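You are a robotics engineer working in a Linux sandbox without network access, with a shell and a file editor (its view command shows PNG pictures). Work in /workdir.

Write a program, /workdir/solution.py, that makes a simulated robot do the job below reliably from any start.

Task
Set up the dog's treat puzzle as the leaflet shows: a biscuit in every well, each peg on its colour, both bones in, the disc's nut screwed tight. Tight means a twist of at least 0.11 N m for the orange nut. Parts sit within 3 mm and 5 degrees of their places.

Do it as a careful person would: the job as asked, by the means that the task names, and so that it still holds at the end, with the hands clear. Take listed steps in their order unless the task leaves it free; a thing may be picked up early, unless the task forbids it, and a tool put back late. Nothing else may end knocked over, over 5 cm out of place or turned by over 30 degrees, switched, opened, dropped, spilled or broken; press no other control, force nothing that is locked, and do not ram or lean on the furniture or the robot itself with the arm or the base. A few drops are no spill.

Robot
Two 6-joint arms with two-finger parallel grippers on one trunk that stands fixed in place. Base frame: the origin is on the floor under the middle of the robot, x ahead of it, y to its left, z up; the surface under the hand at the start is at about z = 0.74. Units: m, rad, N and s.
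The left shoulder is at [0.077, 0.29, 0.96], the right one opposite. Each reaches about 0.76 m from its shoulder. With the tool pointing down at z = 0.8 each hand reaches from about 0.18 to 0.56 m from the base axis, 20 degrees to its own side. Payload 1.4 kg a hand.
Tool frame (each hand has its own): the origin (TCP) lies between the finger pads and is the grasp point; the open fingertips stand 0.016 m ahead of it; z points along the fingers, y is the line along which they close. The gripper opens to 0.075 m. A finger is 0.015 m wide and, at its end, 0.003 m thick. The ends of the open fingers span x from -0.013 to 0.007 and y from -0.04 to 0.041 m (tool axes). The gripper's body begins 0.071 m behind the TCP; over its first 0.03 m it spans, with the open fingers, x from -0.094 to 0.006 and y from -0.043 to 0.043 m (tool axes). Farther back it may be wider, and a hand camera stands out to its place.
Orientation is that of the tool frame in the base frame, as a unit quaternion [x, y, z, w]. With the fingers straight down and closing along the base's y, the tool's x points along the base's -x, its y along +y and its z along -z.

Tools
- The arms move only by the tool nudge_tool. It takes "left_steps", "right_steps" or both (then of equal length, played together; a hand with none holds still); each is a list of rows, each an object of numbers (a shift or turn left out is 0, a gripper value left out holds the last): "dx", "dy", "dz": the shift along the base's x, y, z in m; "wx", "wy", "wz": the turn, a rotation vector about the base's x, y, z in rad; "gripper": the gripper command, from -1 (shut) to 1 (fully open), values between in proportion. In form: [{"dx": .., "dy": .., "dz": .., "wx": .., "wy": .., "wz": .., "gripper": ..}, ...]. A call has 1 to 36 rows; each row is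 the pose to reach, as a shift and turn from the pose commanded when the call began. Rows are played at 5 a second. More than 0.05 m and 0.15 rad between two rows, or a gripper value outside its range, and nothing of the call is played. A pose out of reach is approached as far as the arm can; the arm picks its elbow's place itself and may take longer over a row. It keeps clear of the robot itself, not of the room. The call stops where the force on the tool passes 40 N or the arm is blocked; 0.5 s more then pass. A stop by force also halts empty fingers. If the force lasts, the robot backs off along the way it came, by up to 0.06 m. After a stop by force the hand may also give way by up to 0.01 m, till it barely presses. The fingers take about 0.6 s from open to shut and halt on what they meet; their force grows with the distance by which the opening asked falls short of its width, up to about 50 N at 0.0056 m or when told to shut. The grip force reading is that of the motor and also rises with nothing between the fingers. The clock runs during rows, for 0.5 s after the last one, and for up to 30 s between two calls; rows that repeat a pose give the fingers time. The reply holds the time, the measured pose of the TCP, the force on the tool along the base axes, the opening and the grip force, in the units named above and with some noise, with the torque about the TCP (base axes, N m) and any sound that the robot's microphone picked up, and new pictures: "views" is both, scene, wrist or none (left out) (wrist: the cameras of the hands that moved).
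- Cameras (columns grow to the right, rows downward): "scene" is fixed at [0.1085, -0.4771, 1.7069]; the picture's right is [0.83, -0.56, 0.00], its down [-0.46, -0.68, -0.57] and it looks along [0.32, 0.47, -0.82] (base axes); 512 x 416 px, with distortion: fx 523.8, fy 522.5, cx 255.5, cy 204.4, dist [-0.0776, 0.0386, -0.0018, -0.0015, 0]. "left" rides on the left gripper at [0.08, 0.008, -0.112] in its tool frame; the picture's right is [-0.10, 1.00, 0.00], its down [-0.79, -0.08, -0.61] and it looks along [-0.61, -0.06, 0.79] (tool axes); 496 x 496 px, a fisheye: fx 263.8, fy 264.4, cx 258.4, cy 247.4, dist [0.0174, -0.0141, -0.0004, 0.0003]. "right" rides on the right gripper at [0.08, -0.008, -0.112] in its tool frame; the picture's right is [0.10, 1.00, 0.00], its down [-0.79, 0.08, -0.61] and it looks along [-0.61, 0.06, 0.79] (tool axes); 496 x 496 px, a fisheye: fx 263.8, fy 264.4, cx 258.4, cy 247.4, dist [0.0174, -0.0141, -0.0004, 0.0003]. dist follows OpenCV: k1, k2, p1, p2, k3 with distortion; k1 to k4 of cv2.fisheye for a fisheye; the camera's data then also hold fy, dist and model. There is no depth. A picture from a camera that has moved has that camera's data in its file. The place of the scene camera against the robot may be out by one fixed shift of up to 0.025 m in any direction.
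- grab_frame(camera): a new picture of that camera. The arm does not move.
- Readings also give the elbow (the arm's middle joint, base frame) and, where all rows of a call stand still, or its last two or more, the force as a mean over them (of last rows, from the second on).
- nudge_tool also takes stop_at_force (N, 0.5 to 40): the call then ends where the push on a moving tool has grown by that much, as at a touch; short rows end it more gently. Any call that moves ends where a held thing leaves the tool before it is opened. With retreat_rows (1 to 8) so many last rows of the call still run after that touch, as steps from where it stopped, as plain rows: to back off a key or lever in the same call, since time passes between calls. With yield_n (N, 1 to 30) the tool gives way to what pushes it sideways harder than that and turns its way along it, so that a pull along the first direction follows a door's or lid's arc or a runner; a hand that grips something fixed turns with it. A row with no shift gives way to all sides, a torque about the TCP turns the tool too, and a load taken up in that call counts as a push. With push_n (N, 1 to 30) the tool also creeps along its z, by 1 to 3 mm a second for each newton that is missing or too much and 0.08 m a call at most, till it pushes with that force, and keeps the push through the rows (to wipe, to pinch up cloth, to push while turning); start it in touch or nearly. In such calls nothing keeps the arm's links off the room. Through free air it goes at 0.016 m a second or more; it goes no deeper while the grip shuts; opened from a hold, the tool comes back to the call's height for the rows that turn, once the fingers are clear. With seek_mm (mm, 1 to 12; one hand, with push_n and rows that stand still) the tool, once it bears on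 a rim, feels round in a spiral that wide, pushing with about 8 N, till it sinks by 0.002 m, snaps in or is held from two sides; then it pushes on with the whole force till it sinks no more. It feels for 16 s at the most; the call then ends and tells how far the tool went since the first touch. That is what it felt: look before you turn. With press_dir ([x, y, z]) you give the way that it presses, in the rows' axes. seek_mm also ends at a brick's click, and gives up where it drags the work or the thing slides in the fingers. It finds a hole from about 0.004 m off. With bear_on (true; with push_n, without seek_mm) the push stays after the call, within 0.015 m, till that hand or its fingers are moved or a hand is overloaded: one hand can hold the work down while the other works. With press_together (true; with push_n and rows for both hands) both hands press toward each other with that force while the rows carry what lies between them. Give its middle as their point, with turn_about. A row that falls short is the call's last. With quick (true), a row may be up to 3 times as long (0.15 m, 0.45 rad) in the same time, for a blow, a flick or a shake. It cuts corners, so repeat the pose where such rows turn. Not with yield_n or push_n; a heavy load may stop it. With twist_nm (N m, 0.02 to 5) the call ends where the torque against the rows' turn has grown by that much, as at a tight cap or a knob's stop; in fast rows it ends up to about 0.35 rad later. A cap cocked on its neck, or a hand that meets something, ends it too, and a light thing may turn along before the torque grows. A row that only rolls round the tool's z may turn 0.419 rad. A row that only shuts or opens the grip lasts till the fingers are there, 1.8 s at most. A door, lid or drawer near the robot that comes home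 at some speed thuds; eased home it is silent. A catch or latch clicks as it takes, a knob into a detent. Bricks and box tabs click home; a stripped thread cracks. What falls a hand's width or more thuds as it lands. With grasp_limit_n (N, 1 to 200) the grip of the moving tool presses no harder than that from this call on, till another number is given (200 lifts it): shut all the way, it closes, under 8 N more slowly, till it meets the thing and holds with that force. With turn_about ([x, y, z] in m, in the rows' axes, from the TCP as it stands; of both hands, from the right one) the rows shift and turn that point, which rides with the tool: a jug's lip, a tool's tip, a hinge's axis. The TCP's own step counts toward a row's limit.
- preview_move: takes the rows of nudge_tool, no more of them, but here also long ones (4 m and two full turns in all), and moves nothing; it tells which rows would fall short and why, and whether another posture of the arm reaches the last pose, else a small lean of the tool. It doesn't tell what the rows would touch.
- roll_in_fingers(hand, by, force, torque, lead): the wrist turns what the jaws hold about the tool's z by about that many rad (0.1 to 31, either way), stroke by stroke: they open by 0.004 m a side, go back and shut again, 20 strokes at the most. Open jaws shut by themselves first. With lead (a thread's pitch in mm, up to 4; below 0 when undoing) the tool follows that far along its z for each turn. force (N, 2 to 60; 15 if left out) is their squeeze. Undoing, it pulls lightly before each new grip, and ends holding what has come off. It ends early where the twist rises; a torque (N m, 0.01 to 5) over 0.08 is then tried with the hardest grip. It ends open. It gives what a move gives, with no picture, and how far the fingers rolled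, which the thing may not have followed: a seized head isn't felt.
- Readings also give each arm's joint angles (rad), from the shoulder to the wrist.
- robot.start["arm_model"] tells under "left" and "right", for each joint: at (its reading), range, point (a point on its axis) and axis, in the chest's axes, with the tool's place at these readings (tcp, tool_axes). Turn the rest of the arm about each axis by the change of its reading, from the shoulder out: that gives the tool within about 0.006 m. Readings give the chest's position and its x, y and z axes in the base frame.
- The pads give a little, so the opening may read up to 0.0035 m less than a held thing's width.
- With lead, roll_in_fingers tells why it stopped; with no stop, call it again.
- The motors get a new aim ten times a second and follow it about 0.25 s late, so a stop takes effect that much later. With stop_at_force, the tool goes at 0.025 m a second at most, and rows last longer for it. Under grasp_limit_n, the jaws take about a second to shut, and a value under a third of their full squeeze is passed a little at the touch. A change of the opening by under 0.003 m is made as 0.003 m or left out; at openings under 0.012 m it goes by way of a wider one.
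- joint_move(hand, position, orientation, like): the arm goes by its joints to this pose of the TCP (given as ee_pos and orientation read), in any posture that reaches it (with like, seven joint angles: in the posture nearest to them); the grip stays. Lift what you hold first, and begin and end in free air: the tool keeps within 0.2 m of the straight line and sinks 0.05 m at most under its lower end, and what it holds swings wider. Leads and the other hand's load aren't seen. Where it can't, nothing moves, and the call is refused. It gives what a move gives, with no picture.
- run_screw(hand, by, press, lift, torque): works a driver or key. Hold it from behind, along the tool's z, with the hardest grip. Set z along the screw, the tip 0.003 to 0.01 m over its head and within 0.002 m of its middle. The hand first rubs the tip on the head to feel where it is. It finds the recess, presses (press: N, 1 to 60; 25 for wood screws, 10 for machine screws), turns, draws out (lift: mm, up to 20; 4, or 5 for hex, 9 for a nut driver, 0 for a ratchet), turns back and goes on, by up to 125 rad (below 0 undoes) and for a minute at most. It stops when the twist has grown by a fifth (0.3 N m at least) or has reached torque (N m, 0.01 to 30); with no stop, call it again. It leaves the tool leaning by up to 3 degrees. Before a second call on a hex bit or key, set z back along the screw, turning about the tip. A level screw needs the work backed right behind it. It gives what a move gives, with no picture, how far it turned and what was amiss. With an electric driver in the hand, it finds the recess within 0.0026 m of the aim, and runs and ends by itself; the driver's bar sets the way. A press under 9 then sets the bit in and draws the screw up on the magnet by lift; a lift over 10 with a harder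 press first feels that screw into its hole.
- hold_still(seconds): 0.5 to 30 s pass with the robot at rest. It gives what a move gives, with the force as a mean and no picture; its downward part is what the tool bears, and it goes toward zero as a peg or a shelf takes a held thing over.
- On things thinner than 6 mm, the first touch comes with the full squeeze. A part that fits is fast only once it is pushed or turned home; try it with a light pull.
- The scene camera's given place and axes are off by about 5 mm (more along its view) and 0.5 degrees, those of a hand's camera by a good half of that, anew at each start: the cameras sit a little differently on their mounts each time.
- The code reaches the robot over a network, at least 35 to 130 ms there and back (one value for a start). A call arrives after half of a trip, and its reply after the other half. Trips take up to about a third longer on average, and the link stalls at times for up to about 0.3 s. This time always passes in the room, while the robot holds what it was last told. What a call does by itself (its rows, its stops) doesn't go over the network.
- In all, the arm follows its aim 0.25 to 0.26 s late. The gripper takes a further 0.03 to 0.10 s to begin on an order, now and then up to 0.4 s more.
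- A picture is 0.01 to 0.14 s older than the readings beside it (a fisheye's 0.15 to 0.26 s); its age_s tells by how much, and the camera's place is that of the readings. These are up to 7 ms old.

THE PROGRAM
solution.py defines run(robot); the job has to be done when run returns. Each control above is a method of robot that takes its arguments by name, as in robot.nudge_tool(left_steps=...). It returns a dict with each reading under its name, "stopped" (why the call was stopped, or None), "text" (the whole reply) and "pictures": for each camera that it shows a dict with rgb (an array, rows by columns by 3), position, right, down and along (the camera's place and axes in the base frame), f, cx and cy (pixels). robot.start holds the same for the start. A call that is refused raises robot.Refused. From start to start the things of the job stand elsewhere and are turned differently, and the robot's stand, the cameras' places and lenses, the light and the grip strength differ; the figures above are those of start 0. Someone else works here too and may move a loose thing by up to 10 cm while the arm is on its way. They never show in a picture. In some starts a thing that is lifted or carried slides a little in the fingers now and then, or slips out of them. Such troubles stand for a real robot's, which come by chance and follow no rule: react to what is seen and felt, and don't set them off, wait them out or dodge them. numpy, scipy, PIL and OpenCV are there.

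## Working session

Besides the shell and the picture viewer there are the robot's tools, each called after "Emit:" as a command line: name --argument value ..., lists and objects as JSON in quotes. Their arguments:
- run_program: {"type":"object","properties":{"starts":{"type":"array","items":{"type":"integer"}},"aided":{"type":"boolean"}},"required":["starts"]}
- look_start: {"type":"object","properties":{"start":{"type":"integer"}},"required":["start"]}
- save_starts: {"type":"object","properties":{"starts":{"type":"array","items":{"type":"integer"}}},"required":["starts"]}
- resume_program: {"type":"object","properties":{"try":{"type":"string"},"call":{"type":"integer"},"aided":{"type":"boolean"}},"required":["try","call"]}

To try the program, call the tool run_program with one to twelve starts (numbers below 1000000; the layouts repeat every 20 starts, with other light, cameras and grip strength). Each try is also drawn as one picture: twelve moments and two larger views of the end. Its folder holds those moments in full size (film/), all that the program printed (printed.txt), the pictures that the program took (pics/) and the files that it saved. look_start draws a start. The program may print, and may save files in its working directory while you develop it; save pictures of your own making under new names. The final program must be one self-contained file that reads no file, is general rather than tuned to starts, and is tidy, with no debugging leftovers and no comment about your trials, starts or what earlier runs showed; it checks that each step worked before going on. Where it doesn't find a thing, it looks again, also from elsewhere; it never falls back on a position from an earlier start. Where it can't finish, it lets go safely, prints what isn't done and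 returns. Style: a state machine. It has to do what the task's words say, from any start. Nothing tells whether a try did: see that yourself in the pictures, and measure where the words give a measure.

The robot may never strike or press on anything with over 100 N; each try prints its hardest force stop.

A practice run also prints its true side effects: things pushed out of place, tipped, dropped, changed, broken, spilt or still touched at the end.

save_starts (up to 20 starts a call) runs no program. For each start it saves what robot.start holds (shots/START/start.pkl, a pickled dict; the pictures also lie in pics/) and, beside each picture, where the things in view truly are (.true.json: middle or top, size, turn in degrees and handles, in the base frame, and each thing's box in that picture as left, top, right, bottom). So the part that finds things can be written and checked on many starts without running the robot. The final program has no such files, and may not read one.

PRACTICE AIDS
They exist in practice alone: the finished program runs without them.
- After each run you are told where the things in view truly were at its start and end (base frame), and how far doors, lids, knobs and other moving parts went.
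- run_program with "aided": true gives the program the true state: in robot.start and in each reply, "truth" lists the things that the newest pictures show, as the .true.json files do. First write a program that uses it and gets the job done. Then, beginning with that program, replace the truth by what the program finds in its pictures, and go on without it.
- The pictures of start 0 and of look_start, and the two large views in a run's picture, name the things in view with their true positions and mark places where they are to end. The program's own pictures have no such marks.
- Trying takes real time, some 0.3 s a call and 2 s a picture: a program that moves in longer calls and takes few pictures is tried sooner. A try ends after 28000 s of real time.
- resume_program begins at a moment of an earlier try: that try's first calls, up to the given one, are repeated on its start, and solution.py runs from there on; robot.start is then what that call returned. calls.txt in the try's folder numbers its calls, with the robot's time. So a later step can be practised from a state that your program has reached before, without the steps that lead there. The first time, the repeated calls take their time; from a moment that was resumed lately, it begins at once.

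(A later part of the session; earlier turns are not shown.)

Emit:
run_program --starts '[17,18,19,20,21,22]'

```text
start 17: the program ran to its end; ended at 1388 s after 826 calls; force stops 0; side effects: none; picture: runs/028_start17/film.png
truly, at the start (base frame, m): treat puzzle base middle [0.53, 0.085, 0.779], turned -90.0 degrees; dog biscuit middle [0.439, -0.181, 0.757], turned -173.0 degrees; dog biscuit middle [0.445, -0.237, 0.757], turned -133.0 degrees; dog biscuit middle [0.452, -0.292, 0.757], turned -93.0 degrees; dog biscuit middle [0.492, -0.178, 0.757], turned -53.0 degrees; dog biscuit middle [0.498, -0.233, 0.757], turned -13.0 degrees; dog biscuit middle [0.505, -0.289, 0.757], turned 27.0 degrees; dog biscuit middle [0.544, -0.174, 0.757], turned 67.0 degrees; dog biscuit middle [0.551, -0.229, 0.757], turned 107.0 degrees; dog biscuit middle [0.558, -0.285, 0.757], turned 147.0 degrees; red peg middle [0.462, 0.368, 0.769], turned -168.0 degrees; yellow peg middle [0.449, 0.433, 0.769], turned -168.0 degrees; blue peg middle [0.476, 0.303, 0.769], turned -168.0 degrees; bone lid middle [0.636, -0.152, 0.76], turned -83.0 degrees; bone lid middle [0.646, -0.227, 0.76], turned -83.0 degrees; green disc middle [0.609, 0.399, 0.761], turned -138.0 degrees
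truly, at the end (base frame, m): treat puzzle base middle [0.53, 0.085, 0.779], turned -90.0 degrees; red peg middle [0.462, 0.196, 0.792], turned 168.0 degrees; yellow peg middle [0.529, 0.194, 0.792], turned 160.0 degrees; blue peg middle [0.599, 0.194, 0.792], turned -180.0 degrees; bone lid middle [0.479, -0.025, 0.783], turned -90.0 degrees; bone lid middle [0.583, -0.025, 0.783], turned -90.0 degrees; green disc middle [0.53, 0.085, 0.79], turned -91.0 degrees; orange nut middle [0.53, 0.085, 0.814], turned -82.0 degrees; grey peg board middle [0.565, 0.39, 0.744], turned -78.0 degrees; grey biscuit board middle [0.56, -0.224, 0.744], turned -83.0 degrees
None state  [] CALIBRATE

start 18: the program ran to its end; ended at 1418 s after 834 calls; force stops 0; side effects: none; picture: runs/028_start18/film.png
truly, at the start (base frame, m): treat puzzle base middle [0.53, 0.085, 0.779], turned -90.0 degrees; dog biscuit middle [0.44, -0.187, 0.757], turned -168.0 degrees; dog biscuit middle [0.452, -0.242, 0.757], turned -128.0 degrees; dog biscuit middle [0.464, -0.297, 0.757], turned -88.0 degrees; dog biscuit middle [0.493, -0.179, 0.757], turned -48.0 degrees; dog biscuit middle [0.504, -0.234, 0.757], turned -8.0 degrees; dog biscuit middle [0.516, -0.289, 0.757], turned 32.0 degrees; dog biscuit middle [0.545, -0.171, 0.757], turned 72.0 degrees; dog biscuit middle [0.557, -0.226, 0.757], turned 112.0 degrees; dog biscuit middle [0.569, -0.281, 0.757], turned 152.0 degrees; red peg middle [0.462, 0.368, 0.769], turned -168.0 degrees; yellow peg middle [0.449, 0.433, 0.769], turned -168.0 degrees; blue peg middle [0.476, 0.303, 0.769], turned -168.0 degrees; bone lid middle [0.635, -0.142, 0.76], turned -78.0 degrees; bone lid middle [0.651, -0.215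, 0.76], turned -78.0 degrees; green disc middle [0.609, 0.399, 0.761], turned -138.0 degrees
truly, at the end (base frame, m): treat puzzle base middle [0.53, 0.085, 0.779], turned -90.0 degrees; red peg middle [0.462, 0.194, 0.792], turned 168.0 degrees; yellow peg middle [0.531, 0.195, 0.792], turned 161.0 degrees; blue peg middle [0.597, 0.195, 0.792], turned -179.0 degrees; bone lid middle [0.583, -0.026, 0.783], turned -90.0 degrees; bone lid middle [0.478, -0.025, 0.783], turned -90.0 degrees; green disc middle [0.53, 0.084, 0.79], turned -91.0 degrees; orange nut middle [0.53, 0.085, 0.814], turned -54.0 degrees; grey peg board middle [0.565, 0.39, 0.744], turned -78.0 degrees; grey biscuit board middle [0.565, -0.22, 0.744], turned -78.0 degrees
None state  [] CALIBRATE

start 19: the program ran to its end; ended at 1383 s after 830 calls; force stops 0; side effects: none; picture: runs/028_start19/film.png
truly, at the start (base frame, m): treat puzzle base middle [0.53, 0.085, 0.779], turned -90.0 degrees; dog biscuit middle [0.44, -0.187, 0.757], turned -168.0 degrees; dog biscuit middle [0.452, -0.242, 0.757], turned -128.0 degrees; dog biscuit middle [0.464, -0.297, 0.757], turned -88.0 degrees; dog biscuit middle [0.493, -0.179, 0.757], turned -48.0 degrees; dog biscuit middle [0.504, -0.234, 0.757], turned -8.0 degrees; dog biscuit middle [0.516, -0.289, 0.757], turned 32.0 degrees; dog biscuit middle [0.545, -0.171, 0.757], turned 72.0 degrees; dog biscuit middle [0.557, -0.226, 0.757], turned 112.0 degrees; dog biscuit middle [0.569, -0.281, 0.757], turned 152.0 degrees; red peg middle [0.462, 0.368, 0.769], turned -168.0 degrees; yellow peg middle [0.449, 0.433, 0.769], turned -168.0 degrees; blue peg middle [0.476, 0.303, 0.769], turned -168.0 degrees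; bone lid middle [0.635, -0.142, 0.76], turned -78.0 degrees; bone lid middle [0.651, -0.215, 0.76], turned -78.0 degrees; green disc middle [0.609, 0.399, 0.761], turned -138.0 degrees
truly, at the end (base frame, m): treat puzzle base middle [0.53, 0.085, 0.779], turned -90.0 degrees; red peg middle [0.463, 0.194, 0.792], turned 168.0 degrees; yellow peg middle [0.529, 0.195, 0.792], turned 161.0 degrees; blue peg middle [0.597, 0.195, 0.792], turned -179.0 degrees; bone lid middle [0.582, -0.024, 0.783], turned -90.0 degrees; bone lid middle [0.478, -0.024, 0.783], turned -90.0 degrees; green disc middle [0.53, 0.084, 0.79], turned -91.0 degrees; orange nut middle [0.53, 0.085, 0.814], turned -56.0 degrees; grey peg board middle [0.565, 0.39, 0.744], turned -78.0 degrees; grey biscuit board middle [0.565, -0.22, 0.744], turned -78.0 degrees
None state  [] CALIBRATE
Setback at a biscuit in every well: the biscuit is not where it was

start 20: the program ran to its end; ended at 1369 s after 832 calls; force stops 0; side effects: none; picture: runs/028_start20/film.png
truly, at the start (base frame, m): treat puzzle base middle [0.53, 0.085, 0.779], turned -90.0 degrees; dog biscuit middle [0.437, -0.2, 0.757], turned -168.0 degrees; dog biscuit middle [0.449, -0.255, 0.757], turned -128.0 degrees; dog biscuit middle [0.46, -0.31, 0.757], turned -88.0 degrees; dog biscuit middle [0.49, -0.192, 0.757], turned -48.0 degrees; dog biscuit middle [0.501, -0.247, 0.757], turned -8.0 degrees; dog biscuit middle [0.513, -0.302, 0.757], turned 32.0 degrees; dog biscuit middle [0.542, -0.184, 0.757], turned 72.0 degrees; dog biscuit middle [0.554, -0.239, 0.757], turned 112.0 degrees; dog biscuit middle [0.565, -0.293, 0.757], turned 152.0 degrees; red peg middle [0.462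, 0.368, 0.769], turned -168.0 degrees; yellow peg middle [0.449, 0.433, 0.769], turned -168.0 degrees; blue peg middle [0.476, 0.303, 0.769], turned -168.0 degrees; bone lid middle [0.632, -0.154, 0.76], turned -78.0 degrees; bone lid middle [0.647, -0.228, 0.76], turned -78.0 degrees; green disc middle [0.609, 0.399, 0.761], turned -138.0 degrees
truly, at the end (base frame, m): treat puzzle base middle [0.53, 0.085, 0.779], turned -90.0 degrees; red peg middle [0.461, 0.195, 0.792], turned 168.0 degrees; yellow peg middle [0.53, 0.194, 0.792], turned 160.0 degrees; blue peg middle [0.598, 0.195, 0.792], turned -180.0 degrees; bone lid middle [0.583, -0.024, 0.783], turned -90.0 degrees; bone lid middle [0.477, -0.024, 0.783], turned -90.0 degrees; green disc middle [0.53, 0.084, 0.79], turned -91.0 degrees; orange nut middle [0.53, 0.085, 0.814], turned -54.0 degrees; grey peg board middle [0.565, 0.39, 0.744], turned -78.0 degrees; grey biscuit board middle [0.562, -0.233, 0.744], turned -78.0 degrees
None state  [] CALIBRATE
Setback at a biscuit in every well: the biscuit sits awry in the fingers

start 21: the program ran to its end; ended at 1475 s after 868 calls; force stops 0; side effects: none; picture: runs/028_start21/film.png
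truly, at the start (base frame, m): treat puzzle base middle [0.53, 0.085, 0.779], turned -90.0 degrees; dog biscuit middle [0.44, -0.223, 0.757], turned -164.0 degrees; dog biscuit middle [0.455, -0.276, 0.757], turned -124.0 degrees; dog biscuit middle [0.47, -0.33, 0.757], turned -84.0 degrees; dog biscuit middle [0.492, -0.211, 0.757], turned -44.0 degrees; dog biscuit middle [0.507, -0.265, 0.757], turned -4.0 degrees; dog biscuit middle [0.522, -0.319, 0.757], turned 36.0 degrees; dog biscuit middle [0.544, -0.2, 0.757], turned 76.0 degrees; dog biscuit middle [0.559, -0.254, 0.757], turned 116.0 degrees; dog biscuit middle [0.574, -0.308, 0.757], turned 156.0 degrees; red peg middle [0.462, 0.368, 0.769], turned -168.0 degrees; yellow peg middle [0.449, 0.433, 0.769], turned -168.0 degrees; blue peg middle [0.476, 0.303, 0.769], turned -168.0 degrees; bone lid middle [0.632, -0.165, 0.76], turned -74.0 degrees; bone lid middle [0.652, -0.237, 0.76], turned -74.0 degrees; green disc middle [0.609, 0.399, 0.761], turned -138.0 degrees
truly, at the end (base frame, m): treat puzzle base middle [0.53, 0.085, 0.779], turned -90.0 degrees; red peg middle [0.462, 0.194, 0.792], turned -110.0 degrees; yellow peg middle [0.53, 0.194, 0.792], turned 160.0 degrees; blue peg middle [0.599, 0.194, 0.792], turned 180.0 degrees; bone lid middle [0.582, -0.026, 0.783], turned -90.0 degrees; bone lid middle [0.479, -0.025, 0.783], turned -90.0 degrees; green disc middle [0.53, 0.085, 0.79], turned -91.0 degrees; orange nut middle [0.53, 0.085, 0.814], turned -31.0 degrees; grey peg board middle [0.565, 0.39, 0.744], turned -78.0 degrees; grey biscuit board middle [0.567, -0.248, 0.744], turned -74.0 degrees
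None state  [] CALIBRATE
Setback at each peg on its colour: stopped in row 9 (left hand): the held thing left the tool; the commanded pose is now the measured one

start 22: the program ran to its end; ended at 1370 s after 838 calls; force stops 0; side effects: none; picture: runs/028_start22/film.png
truly, at the start (base frame, m): treat puzzle base middle [0.53, 0.085, 0.779], turned -90.0 degrees; dog biscuit middle [0.439, -0.2, 0.757], turned -166.0 degrees; dog biscuit middle [0.453, -0.254, 0.757], turned -126.0 degrees; dog biscuit middle [0.467, -0.309, 0.757], turned -86.0 degrees; dog biscuit middle [0.491, -0.19, 0.757], turned -46.0 degrees; dog biscuit middle [0.505, -0.244, 0.757], turned -6.0 degrees; dog biscuit middle [0.519, -0.298, 0.757], turned 34.0 degrees; dog biscuit middle [0.543, -0.18, 0.757], turned 74.0 degrees; dog biscuit middle [0.557, -0.234, 0.757], turned 114.0 degrees; dog biscuit middle [0.571, -0.288, 0.757], turned 154.0 degrees; red peg middle [0.462, 0.368, 0.769], turned -168.0 degrees; yellow peg middle [0.449, 0.433, 0.769], turned -168.0 degrees; blue peg middle [0.476, 0.303, 0.769], turned -168.0 degrees; bone lid middle [0.632, -0.147, 0.76], turned -76.0 degrees; bone lid middle [0.651, -0.219, 0.76], turned -76.0 degrees; green disc middle [0.609, 0.399, 0.761], turned -138.0 degrees
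truly, at the end (base frame, m): treat puzzle base middle [0.53, 0.085, 0.779], turned -90.0 degrees; red peg middle [0.461, 0.196, 0.792], turned 168.0 degrees; yellow peg middle [0.53, 0.194, 0.792], turned 160.0 degrees; blue peg middle [0.598, 0.194, 0.792], turned -180.0 degrees; bone lid middle [0.582, -0.025, 0.783], turned -90.0 degrees; bone lid middle [0.477, -0.025, 0.783], turned -90.0 degrees; green disc middle [0.53, 0.084, 0.79], turned -91.0 degrees; orange nut middle [0.53, 0.085, 0.814], turned -50.0 degrees; grey peg board middle [0.565, 0.39, 0.744], turned -78.0 degrees; grey biscuit board middle [0.565, -0.228, 0.744], turned -76.0 degrees
None state  [] CALIBRATE
```

```bash
cd /workdir && for s in 19 20 21; do echo == $s; grep -v -e settle -e width -e state runs/028_start$s/trace.txt | grep -B6 -A4 Setback | cut -c1-140; done; grep -H -e held runs/028*/trace.txt | grep nut; grep -H align runs/028*/trace.txt | awk '{print $1,$5}' | tr '\n' ' ' | sed 's/runs.028_start//g; s/.trace.txt//g'
```

```text
== 19
330 fits biscuit [] 0.79 50 0.86 55
330 load biscuit [6.4, 0.2, 23.7] 0.02
330 bring biscuit [-0.6, -0.2, -0.8, 0.2, -0.3, 1.5] [-1.5  0.4 -5.1]
331 lower biscuit [0.0, 0.4, 1.7, 0.3, -0.7, 1.2] 0.01
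336 well  [] (-30, -30) 526 56 188 113
336 plan biscuit [520.2, -288.0, 748.1] right [2.0, 28.0, 40.0, 26.0]
Setback at a biscuit in every well: the biscuit is not where it was
351 plan biscuit [482.6, -209.8, 742.0] right [12.0, 28.0, 40.0, 15.0]
359 take biscuit [-0.9, -0.4, -4.0, -1.3, 3.4, -0.9] 0.97
365 fits biscuit [] 0.88 53 0.93 57
365 load biscuit [4.4, 0.0, 24.4] 1.31
== 20
309 plan biscuit [519.2, -301.2, 750.2] right [-0.0, 28.0, 40.0, 28.0]
315 take biscuit [0.6, 0.3, 0.2, 4.0, -0.2, -3.8] 0.91
319 fits biscuit [] 0.85 46 0.85 45
319 load biscuit [2.3, 0.2, 22.7] 1.54
322 fits biscuit [] 0.55 30 0.69 37
322 load biscuit [0.8, 0.5, 23.8] 7.19
Setback at a biscuit in every well: the biscuit sits awry in the fingers
326 fits biscuit [] 0.7 38 0.68 36
326 load biscuit [0.7, 0.4, 23.9] 0.56
332 plan biscuit [364.5, 1.4, 744.9] right [45.0, 28.0, 40.0, -17.0]
340 take biscuit [-0.8, -2.7, -2.9, -13.0, 3.3, -2.2] 0.79
== 21
701 sink yellow peg [-0.3, 0.4, 0.4, 3.9, 1.8, 1.1] [0.05, 0.4, 1.65]
707 sits yellow peg [-0.2, -0.6, -0.0, 1.1, -0.7, 1.6] (0.8, 37)
707 plan red peg [466.2, 367.3, 750.9] left [9.0, 10.0, 56.0, -24.0]
715 take red peg [-0.4, -1.1, 0.4, -0.7, 8.5, -3.5] 0.95
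719 fits red peg [] 0.98 100 0.98 102
719 load red peg [5.2, -0.3, 41.0] 1.09
Setback at each peg on its colour: stopped in row 9 (left hand): the held thing left the tool; the commanded pose is now the measured one
735 sits red peg [] None
738 sits red peg [] None
741 sits red peg [] None
744 sits red peg [] None
runs/028_start17/trace.txt:614 held nut [] 0.32 0.26
runs/028_start18/trace.txt:633 held nut [] 0.33 0.25
runs/028_start19/trace.txt:654 held nut [] 0.23 0.25
runs/028_start19/trace.txt:656 held nut [] 0.35 0.25
runs/028_start20/trace.txt:625 held nut [] 0.29 0.26
runs/028_start21/trace.txt:630 held nut [] 0.24 0.26
runs/028_start21/trace.txt:632 held nut [] 0.22 0.26
runs/028_start21/trace.txt:639 held nut [] 0.34 0.26
runs/028_start22/trace.txt:648 held nut [] 0.52 0.26
17:388 82.88 17:404 1.55 17:419 2.23 17:433 0.96 17:810 1.25 18:407 82.08 18:426 1.82 18:441 0.8 18:818 1.12 19:444 82.14 19:463 2.07 19:477 1.39 19:814 1.35 20:431 82.36 20:446 1.27 20:816 1.51 21:429 82.72 21:447 1.49 21:852 1.77 22:412 82.95 22:429 2.0 22:446 1.05 22:822 1.25 
```

```bash
cd /workdir && ls && wc -l src/*.py && cat mk.sh && ls runs | tail -5
```

```text
bak
cam.py
dev.py
ds.py
ed.py
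edge.py
errm.py
errm2.py
fing.py
fr.py
fr2.py
fr3.py
geo1.py
geo2.py
hook.py
kin.py
lg.py
mk.sh
mkstate.py
ov.py
pics
pics.py
replay.py
rp.py
runs
shots
show.py
shp.py
snap.py
solution.py
src
start0
t1.py
t10.py
t11.py
t12.py
t13.py
t14.py
t15.py
t16.py
t17.py
t18.py
t2.py
t3.py
t4.py
t5.py
t6.py
t7.py
t8.py
t9.py
tmp
trace.txt
u1.py
u10.py
u11.py
u12.py
u13.py
u14.py
u15.py
u16.py
u17.py
u18.py
u19.py
u2.py
u20.py
u3.py
u4.py
u5.py
u6.py
u7.py
u8.py
u9.py
vp.py
vw.py
x1.py
x2.py
x3.py
x4.py
x5.py
x6.py
  180 src/a_geometry.py
  220 src/b_vision.py
  153 src/c_shapes.py
  313 src/d_arms.py
  334 src/e_scene.py
  439 src/f_moves.py
  317 src/g_job.py
 1956 total
#!/bin/bash
# mk.sh [experiment file]: builds solution.py with the logging hook
cd /workdir; cat src/*.py $1 hook.py > solution.py; python3 -c "exec(open('solution.py').read())"
028_start18
028_start19
028_start20
028_start21
028_start22
```

```bash
cd /workdir && cat src/a_geometry.py src/b_vision.py
```

```text
import collections
import copy
import enum
import functools

import cv2
import numpy as np
from scipy.linalg import block_diag
from scipy.spatial import ConvexHull
from scipy.spatial.transform import Rotation

MM = 0.001
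DEG = np.pi / 180
UP = np.array([0.0, 0.0, 1.0])


# ---------------------------------------------------------------- poses (4 x 4 matrices)

def pose(at=(0, 0, 0), axes=None):
    matrix = np.eye(4)
    matrix[:3, 3] = at
    if axes is not None:
        matrix[:3, :3] = axes
    return matrix


def rotation(vector):
    return Rotation.from_rotvec(vector).as_matrix()


def squared(axes):
    """The rotation nearest to three rounded axes, given as rows."""
    return Rotation.from_matrix(np.transpose(axes)).as_matrix()


def level(at, yaw=0.0):
    return pose(at, rotation(yaw * UP))


def inverse(frame):
    return pose(-frame[:3, :3].T @ frame[:3, 3], frame[:3, :3].T)


def carried(frame, points):
    return np.asarray(points) @ frame[:3, :3].T + frame[:3, 3]


def moved(frame, step):
    """The frame shifted by step[:3] and turned about its origin by step[3:], in outer axes."""
    return pose(frame[:3, 3] + step[:3], rotation(step[3:]) @ frame[:3, :3])


def step_to(start, end):
    turn = Rotation.from_matrix(end[:3, :3] @ start[:3, :3].T).as_rotvec()
    return np.r_[end[:3, 3] - start[:3, 3], turn]


def rigid(axes, lever):
    """How a point at the lever's end shifts and turns with shifts along and turns about the axes."""
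    return np.block([[axes, np.cross(axes.T, lever).T], [np.zeros((3, 3)), axes]])


def raised(frame, height):
    return pose(frame[:3, 3] + height * UP, frame[:3, :3])


def yaw_of(frame):
    return np.arctan2(frame[1, 0] - frame[0, 1], frame[0, 0] + frame[1, 1])


def lean_of(frame):
    return np.arccos(np.clip(frame[2, 2], -1, 1))


def wrapped(angle, period=2 * np.pi):
    return (angle + period / 2) % period - period / 2


def length(vectors):
    return np.linalg.norm(vectors, axis=-1)


def unit(vectors):
    return vectors / (length(vectors)[..., None] + 1e-12)


def heading_of(tool):
    return np.arctan2(-tool[0, 1], tool[1, 1])


def tool_axes(heading, tilt):
    """Fingers that close level and lean from straight down by tilt toward the heading."""
    return rotation(heading * UP) @ rotation([0, -tilt, 0]) @ np.diag([-1.0, 1.0, -1.0])


# ---------------------------------------------------------------- shapes

def circle(middle, radius, count=36):
    angles = np.arange(count) * 2 * np.pi / count
    return np.add(middle, radius * np.stack([np.cos(angles), np.sin(angles), 0 * angles], -1))


def rectangle(middle, half_x, half_y):
    return np.add(middle, np.array([[1, -1, 0], [1, 1, 0], [-1, 1, 0], [-1, -1, 0]]) * [half_x, half_y, 0])


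def dotted(starts, ends, spacing):
    """Evenly spaced points on the line segments, with the index of each one's segment."""
    spans = length(ends - starts)
    totals = np.cumsum(spans)
    marks = np.arange(spacing / 2, totals[-1], spacing)
    index = np.searchsorted(totals, marks)
    back = (totals[index] - marks) / spans[index]
    return ends[index] + back[:, None] * (starts - ends)[index], index


class Solid:
    """A convex body."""

    def __init__(self, *point_sets):
        self.points = np.vstack(point_sets)
        hull = ConvexHull(self.points)
        self.planes, face = np.unique(hull.equations.round(7), axis=0, return_inverse=True)
        edges = [(*np.delete(hull.simplices[i], k), face[i], face[j])
                 for i, neighbours in enumerate(hull.neighbors) for k, j in enumerate(neighbours)
                 if face[i] < face[j]]
        self.edges = np.array(edges)

    def outline(self, eye, spacing):
        """Points of the silhouette seen from the eye, with its direction and outward normal there."""
        faces_eye = self.planes[:, :3] @ eye + self.planes[:, 3] > 0
        edges = self.edges[faces_eye[self.edges[:, 2]] != faces_eye[self.edges[:, 3]]]
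        if not len(edges):
            return np.zeros((3, 0, 3))
        starts, ends = self.points[edges[:, 0]], self.points[edges[:, 1]]
        points, index = dotted(starts, ends, spacing)
        along = unit(ends - starts)[index]
        outward = unit(np.cross(along, points - eye))
        outward *= np.sign(np.sum(outward * (points - self.points.mean(0)), 1))[:, None]
        return np.array([points, along, outward])

    def entry(self, eye, points, grown=0.0):
        """Where each ray from the eye enters the body, as a share of the way to its point."""
        gap = self.planes[:, :3] @ eye + self.planes[:, 3] - grown
        rate = (points - eye) @ self.planes[:, :3].T
        share = -gap / np.where(abs(rate) < 1e-12, 1e-12, rate)
        enters = np.where(rate < 0, share, 0).max(1)
        leaves = np.where(rate >= 0, share, np.inf).min(1)
        return np.where(enters < leaves, enters, np.inf)

    def gap(self, points):
        """About how far the points are outside the body; below zero inside."""
        return (points @ self.planes[:, :3].T + self.planes[:, 3]).max(1)


def lathed(*profile, middle=(0, 0)):
    """The convex body of revolution through the (radius, height) pairs, given in mm."""
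    return Solid(*[circle((*middle, height), radius) * MM for radius, height in profile])


def extruded(outline, height):
    return Solid(outline * MM, (outline + height * UP) * MM)


class Mark:
    """A closed line on a level face, anticlockwise from above, across which the cue rises outward."""

    def __init__(self, corners, cue, facing=1, wall=0):
        self.starts = np.asarray(corners) * MM
        self.ends = np.roll(self.starts, -1, 0)
        self.cue, self.facing, self.wall = cue, facing, wall * MM

    def outline(self, eye, spacing):
        if self.facing * unit(eye - self.starts.mean(0))[2] < 0.2:
            return np.zeros((3, 0, 3))
        points, index = dotted(self.starts, self.ends, spacing)
        along = unit(self.ends - self.starts)[index]
        outward = np.cross(along, UP)
        wall_shows = np.sum(outward * (eye - points), 1) < 0
        return np.array([points - np.outer(wall_shows, self.facing * self.wall * UP), along, outward])


# ---------------------------------------------------------------- colours

WOOD = np.array([152.0, 111.0, 67.0])

# Each surface's log(red / green) and log(green / blue), and how far they stray, with the camera balanced on the wood.
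COLOURS = {"red": (1.08, 0.15, 0.28, 0.22), "yellow": (0.28, 1.3, 0.17, 0.55), "blue": (-0.43, -0.47, 0.25, 0.25),
           "green": (-0.46, 0.48, 0.25, 0.25), "orange": (0.64, 0.85, 0.17, 0.3), "crust": (0.38, 0.58, 0.15, 0.17),
           "marrow": (0.7, 0.22, 0.15, 0.18), "rust": (0.57, 0.4, 0.1, 0.15), "cream": (0.06, 0.15, 0.09, 0.09)}


def tint_of(rgb):
    return np.log((rgb[..., :2] + 6) / (rgb[..., 1:] + 6))


def unlike(rgb, *colours):
    """How far pixels are from the nearest of these colours; 1 is the edge of what may still be it."""
    tint = tint_of(rgb)
    return np.min([length((tint - COLOURS[colour][:2]) / COLOURS[colour][2:]) for colour in colours], 0)


def brighter(rgb):
    return np.log(rgb.mean(-1) + 10)


def darker(rgb):
    return -brighter(rgb)


def leaving(colour):
    return lambda rgb: 0.3 * np.minimum(unlike(rgb, colour), 3)


def rises(values):
    return (values[:, 6:] + values[:, 5:-1] + values[:, 4:-2] - values[:, 2:-4] - values[:, 1:-5] - values[:, :-6]) / 3


def entering(colour):
    return lambda rgb: -leaving(colour)(rgb)


def less_red(rgb):
    return tint_of(rgb) @ [-1, 1]


# ---------------------------------------------------------------- pictures

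class Picture:
    """A hand camera's picture, with the camera's pose and the fingers that block its view."""

    def __init__(self, data, camera, gains=1.0, fingers=()):
        self.rgb = (data["rgb"] * gains).astype(np.float32)
        self.focal = np.array([data["f"], data["fy"]])
        self.centre = np.array([data["cx"], data["cy"]])
        self.lens = np.r_[np.asarray(data["dist"])[::-1], 1]
        self.camera = camera
        self.fingers = fingers

    def pixels(self, points):
        """Where points in the camera's frame appear."""
        radius = length(points[..., :2]) + 1e-12
        angle = np.arctan2(radius, points[..., 2])
        scale = angle * np.polyval(self.lens, angle ** 2) / radius
        return points[..., :2] * scale[..., None] * self.focal + self.centre

    def rays(self, pixels):
        """The pixels' directions in the robot's frame."""
        offset = (pixels - self.centre) / self.focal
        angle = bent = length(offset) + 1e-12
        for _ in range(4):
            angle = bent / np.polyval(self.lens, angle ** 2)
        rays = np.concatenate([offset * (np.sin(angle) / bent)[..., None], np.cos(angle)[..., None]], -1)
        return rays @ self.camera[:3, :3].T

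    def on_plane(self, pixels, height):
        rays = self.rays(pixels)
        return self.camera[:3, 3] + rays * ((height - self.camera[2, 3]) / np.minimum(rays[..., 2:], -1e-3))

    def colours(self, pixels):
        grid = pixels.astype(np.float32).reshape(len(pixels), -1, 2)
        found = cv2.remap(self.rgb, grid[..., 0], grid[..., 1], cv2.INTER_LINEAR, borderMode=cv2.BORDER_REPLICATE)
        return found.reshape(*pixels.shape[:-1], 3)

    def shows(self, points):
        """Which points in the camera's frame lie within the picture and clear of the hand."""
        pixels = self.pixels(points)
        clear = np.all((pixels > 5) & (pixels < np.array(self.rgb.shape[1::-1]) - 6), -1)
        clear &= length(pixels - self.centre) < 1.05 * self.focal[0]
        for frame, solid in self.fingers:
            clear &= solid.entry(frame[:3, 3], carried(frame, points), 1 * MM) > 1
        return clear

    def edges(self, pixels, normals, cue, reach, contrast):
        """How far along each normal the best edge lies, and how strong it is.

        An edge is a rise of the cue; with contrast, a change of brightness either way counts too.
        """
        offsets = np.arange(-reach - 3, reach + 3.1, 0.5)
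        lines = pixels[:, None] + offsets[:, None] * normals[:, None]
        aside = 0.8 * normals[:, None, ::-1] * [1, -1]
        profile = sum(self.colours(lines + k * aside) for k in (-1, 0, 1)) / 3
        rise = rises(cue(profile))
        rise += contrast * abs(rises(brighter(profile)))
        rise, offsets = rise[:, 3:-3], offsets[6:-6]
        best = np.argmax(rise * (1 - 0.4 * (offsets / reach) ** 2), 1)
        rows = np.arange(len(pixels))
        window = profile[rows[:, None], best[:, None] + np.arange(13)]
        change = unit(window[:, 9:12].mean(1) - window[:, 1:4].mean(1))
        slope = np.maximum(np.einsum("nsc,nc->ns", np.diff(window, axis=1), change), 0)
        places = np.arange(12) * 0.5 - 2.75
        shift = np.zeros(len(pixels))
        for _ in range(4):
            weight = slope * np.exp(-0.5 * ((places - shift[:, None]) / 1.2) ** 2)
            shift = weight @ places / (weight.sum(1) + 1e-9)
        return offsets[best] + shift, rise[rows, best]


class Shape:
    """A thing's convex pieces, colours and markings, in a frame at the middle of its foot.

    The period is the turn about z after which it looks the same; zero for a round thing.
    Contrast is for things whose colour may not stand out from the wood.
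    """

    def __init__(self, solids, marks=(), name="", colours=(), period=0.0, contrast=0.0):
        self.solids, self.marks, self.name, self.colours = solids, marks, name, colours
        self.period, self.contrast = period, contrast
        self.points = np.vstack([solid.points for solid in solids])
        self.middle = (self.points.min(0) + self.points.max(0)) / 2
        self.height = self.points[:, 2].max()
        self.radius = length(self.points[:, :2]).max()
        self.extent = length(self.points - self.middle).max()

    def gap(self, points):
        return min(solid.gap(points).min() for solid in self.solids)

    def gap_to(self, other, frame):
        """About how far off another shape is, whose pose is given in this one's frame."""
        apart = length(carried(frame, other.middle) - self.middle) - self.extent - other.extent
        if apart > 30 * MM:
            return apart
        return min(self.gap(carried(frame, other.points)), other.gap(carried(inverse(frame), self.points)))

    def lines(self, eye, spacing):
        """The lines that should show from the eye: points, directions and outward normals, and a cue."""
        for solid in self.solids:
            line = solid.outline(eye, spacing)
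            free = np.ones(line.shape[1], bool)
            for other in self.solids:
                if other is not solid:
                    free &= np.isinf(other.entry(eye, line[0], -0.1 * MM))
            yield line[:, free], leaving(self.colours[0])
        for mark in self.marks:
            line = mark.outline(eye, spacing)
            free = np.ones(line.shape[1], bool)
            for solid in self.solids[1:]:
                free &= solid.entry(eye, line[0], -0.3 * MM) > 1
            yield line[:, free], mark.cue


class Fit:
    """A shape matched to the edges of a picture, beginning at a guess.

    The spread says how far the guess may be off: shifts along and turns about the given axes.
    hidden(eye, points) tells which points in the robot's frame other things cover.
    """

    def __init__(self, picture, shape, guess, spread, reaches=(5, 3, 2), hidden=None, axes=np.eye(3)):
        self.picture, self.shape, self.hidden = picture, shape, hidden
        self.pose, self.swell = guess, 0.0
        self.share, self.count, self.information = 0.0, 0, np.zeros((6, 6))
        axes = block_diag(axes, axes, 1)
        stiffness = axes / np.r_[spread, 0.15] ** 2 @ axes.T
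        for reach in reaches:
            points, normals, targets, strong = self.measure(reach)
            self.points = points
            if strong.sum() < 8:
                return
            weights = strong / (0.3 + 0.12 * reach) ** 2
            for _ in range(4):
                misses, slopes = self.misses(points, normals, targets)
                robust = weights / (1 + (misses / (0.22 * reach)) ** 2)
                normal = slopes.T * robust @ slopes
                pull = slopes.T * robust @ misses + stiffness @ np.r_[step_to(guess, self.pose), self.swell]
                step = -np.linalg.solve(normal + stiffness, pull)
                self.pose, self.swell = moved(self.pose, step[:6]), self.swell + step[6]
        self.good = strong & (abs(misses) < 0.8)
        self.count = int(self.good.sum())
        self.share = self.count / len(points)
        self.information = normal[:6, :6] - np.outer(normal[6, :6], normal[6, :6]) / (normal + stiffness)[6, 6]

    def measure(self, reach):
        picture = self.picture
        to_camera = inverse(picture.camera) @ self.pose
        eye = inverse(to_camera)[:3, 3]
        found = [(np.zeros((0, 3)), np.zeros((0, 2)), np.zeros((0, 2)), np.zeros(0, bool))]
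        for line, cue in self.shape.lines(eye, 2.5 * length(eye - self.shape.middle) / picture.focal[0]):
            visible = picture.shows(carried(to_camera, line[0]))
            if self.hidden is not None:
                visible &= ~self.hidden(picture.camera[:3, 3], carried(self.pose, line[0]))
            if visible.any():
                points, along, outward = line[:, visible]
                pixels, ahead, aside = (picture.pixels(carried(to_camera, points + 0.1 * MM * way))
                                        for way in (0, along, outward))
                normals = unit((ahead - pixels)[:, ::-1] * [1, -1])
                normals *= np.sign(np.sum(normals * (aside - pixels), 1))[:, None]
                offsets, strengths = picture.edges(pixels, normals, cue, reach, self.shape.contrast * (reach <= 4))
                found.append((points, normals, pixels + offsets[:, None] * normals, strengths > 0.08))
        return map(np.concatenate, zip(*found))

    def misses(self, points, normals, targets):
        """Each edge's distance in pixels, and its change with the pose and the swell of all outlines."""
        placed = carried(self.pose, points)
        nudged = placed + 1e-6 * np.vstack([np.zeros(3), np.eye(3)])[:, None]
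        pixels = self.picture.pixels(carried(inverse(self.picture.camera), nudged))
        misses = np.sum((pixels - targets) * normals, -1)
        by_shift = (misses[1:] - misses[0]).T / 1e-6
        by_turn = np.cross(placed - self.pose[:3, 3], by_shift)
        return misses[0] + self.swell, np.c_[by_shift, by_turn, np.ones(len(points))]
```

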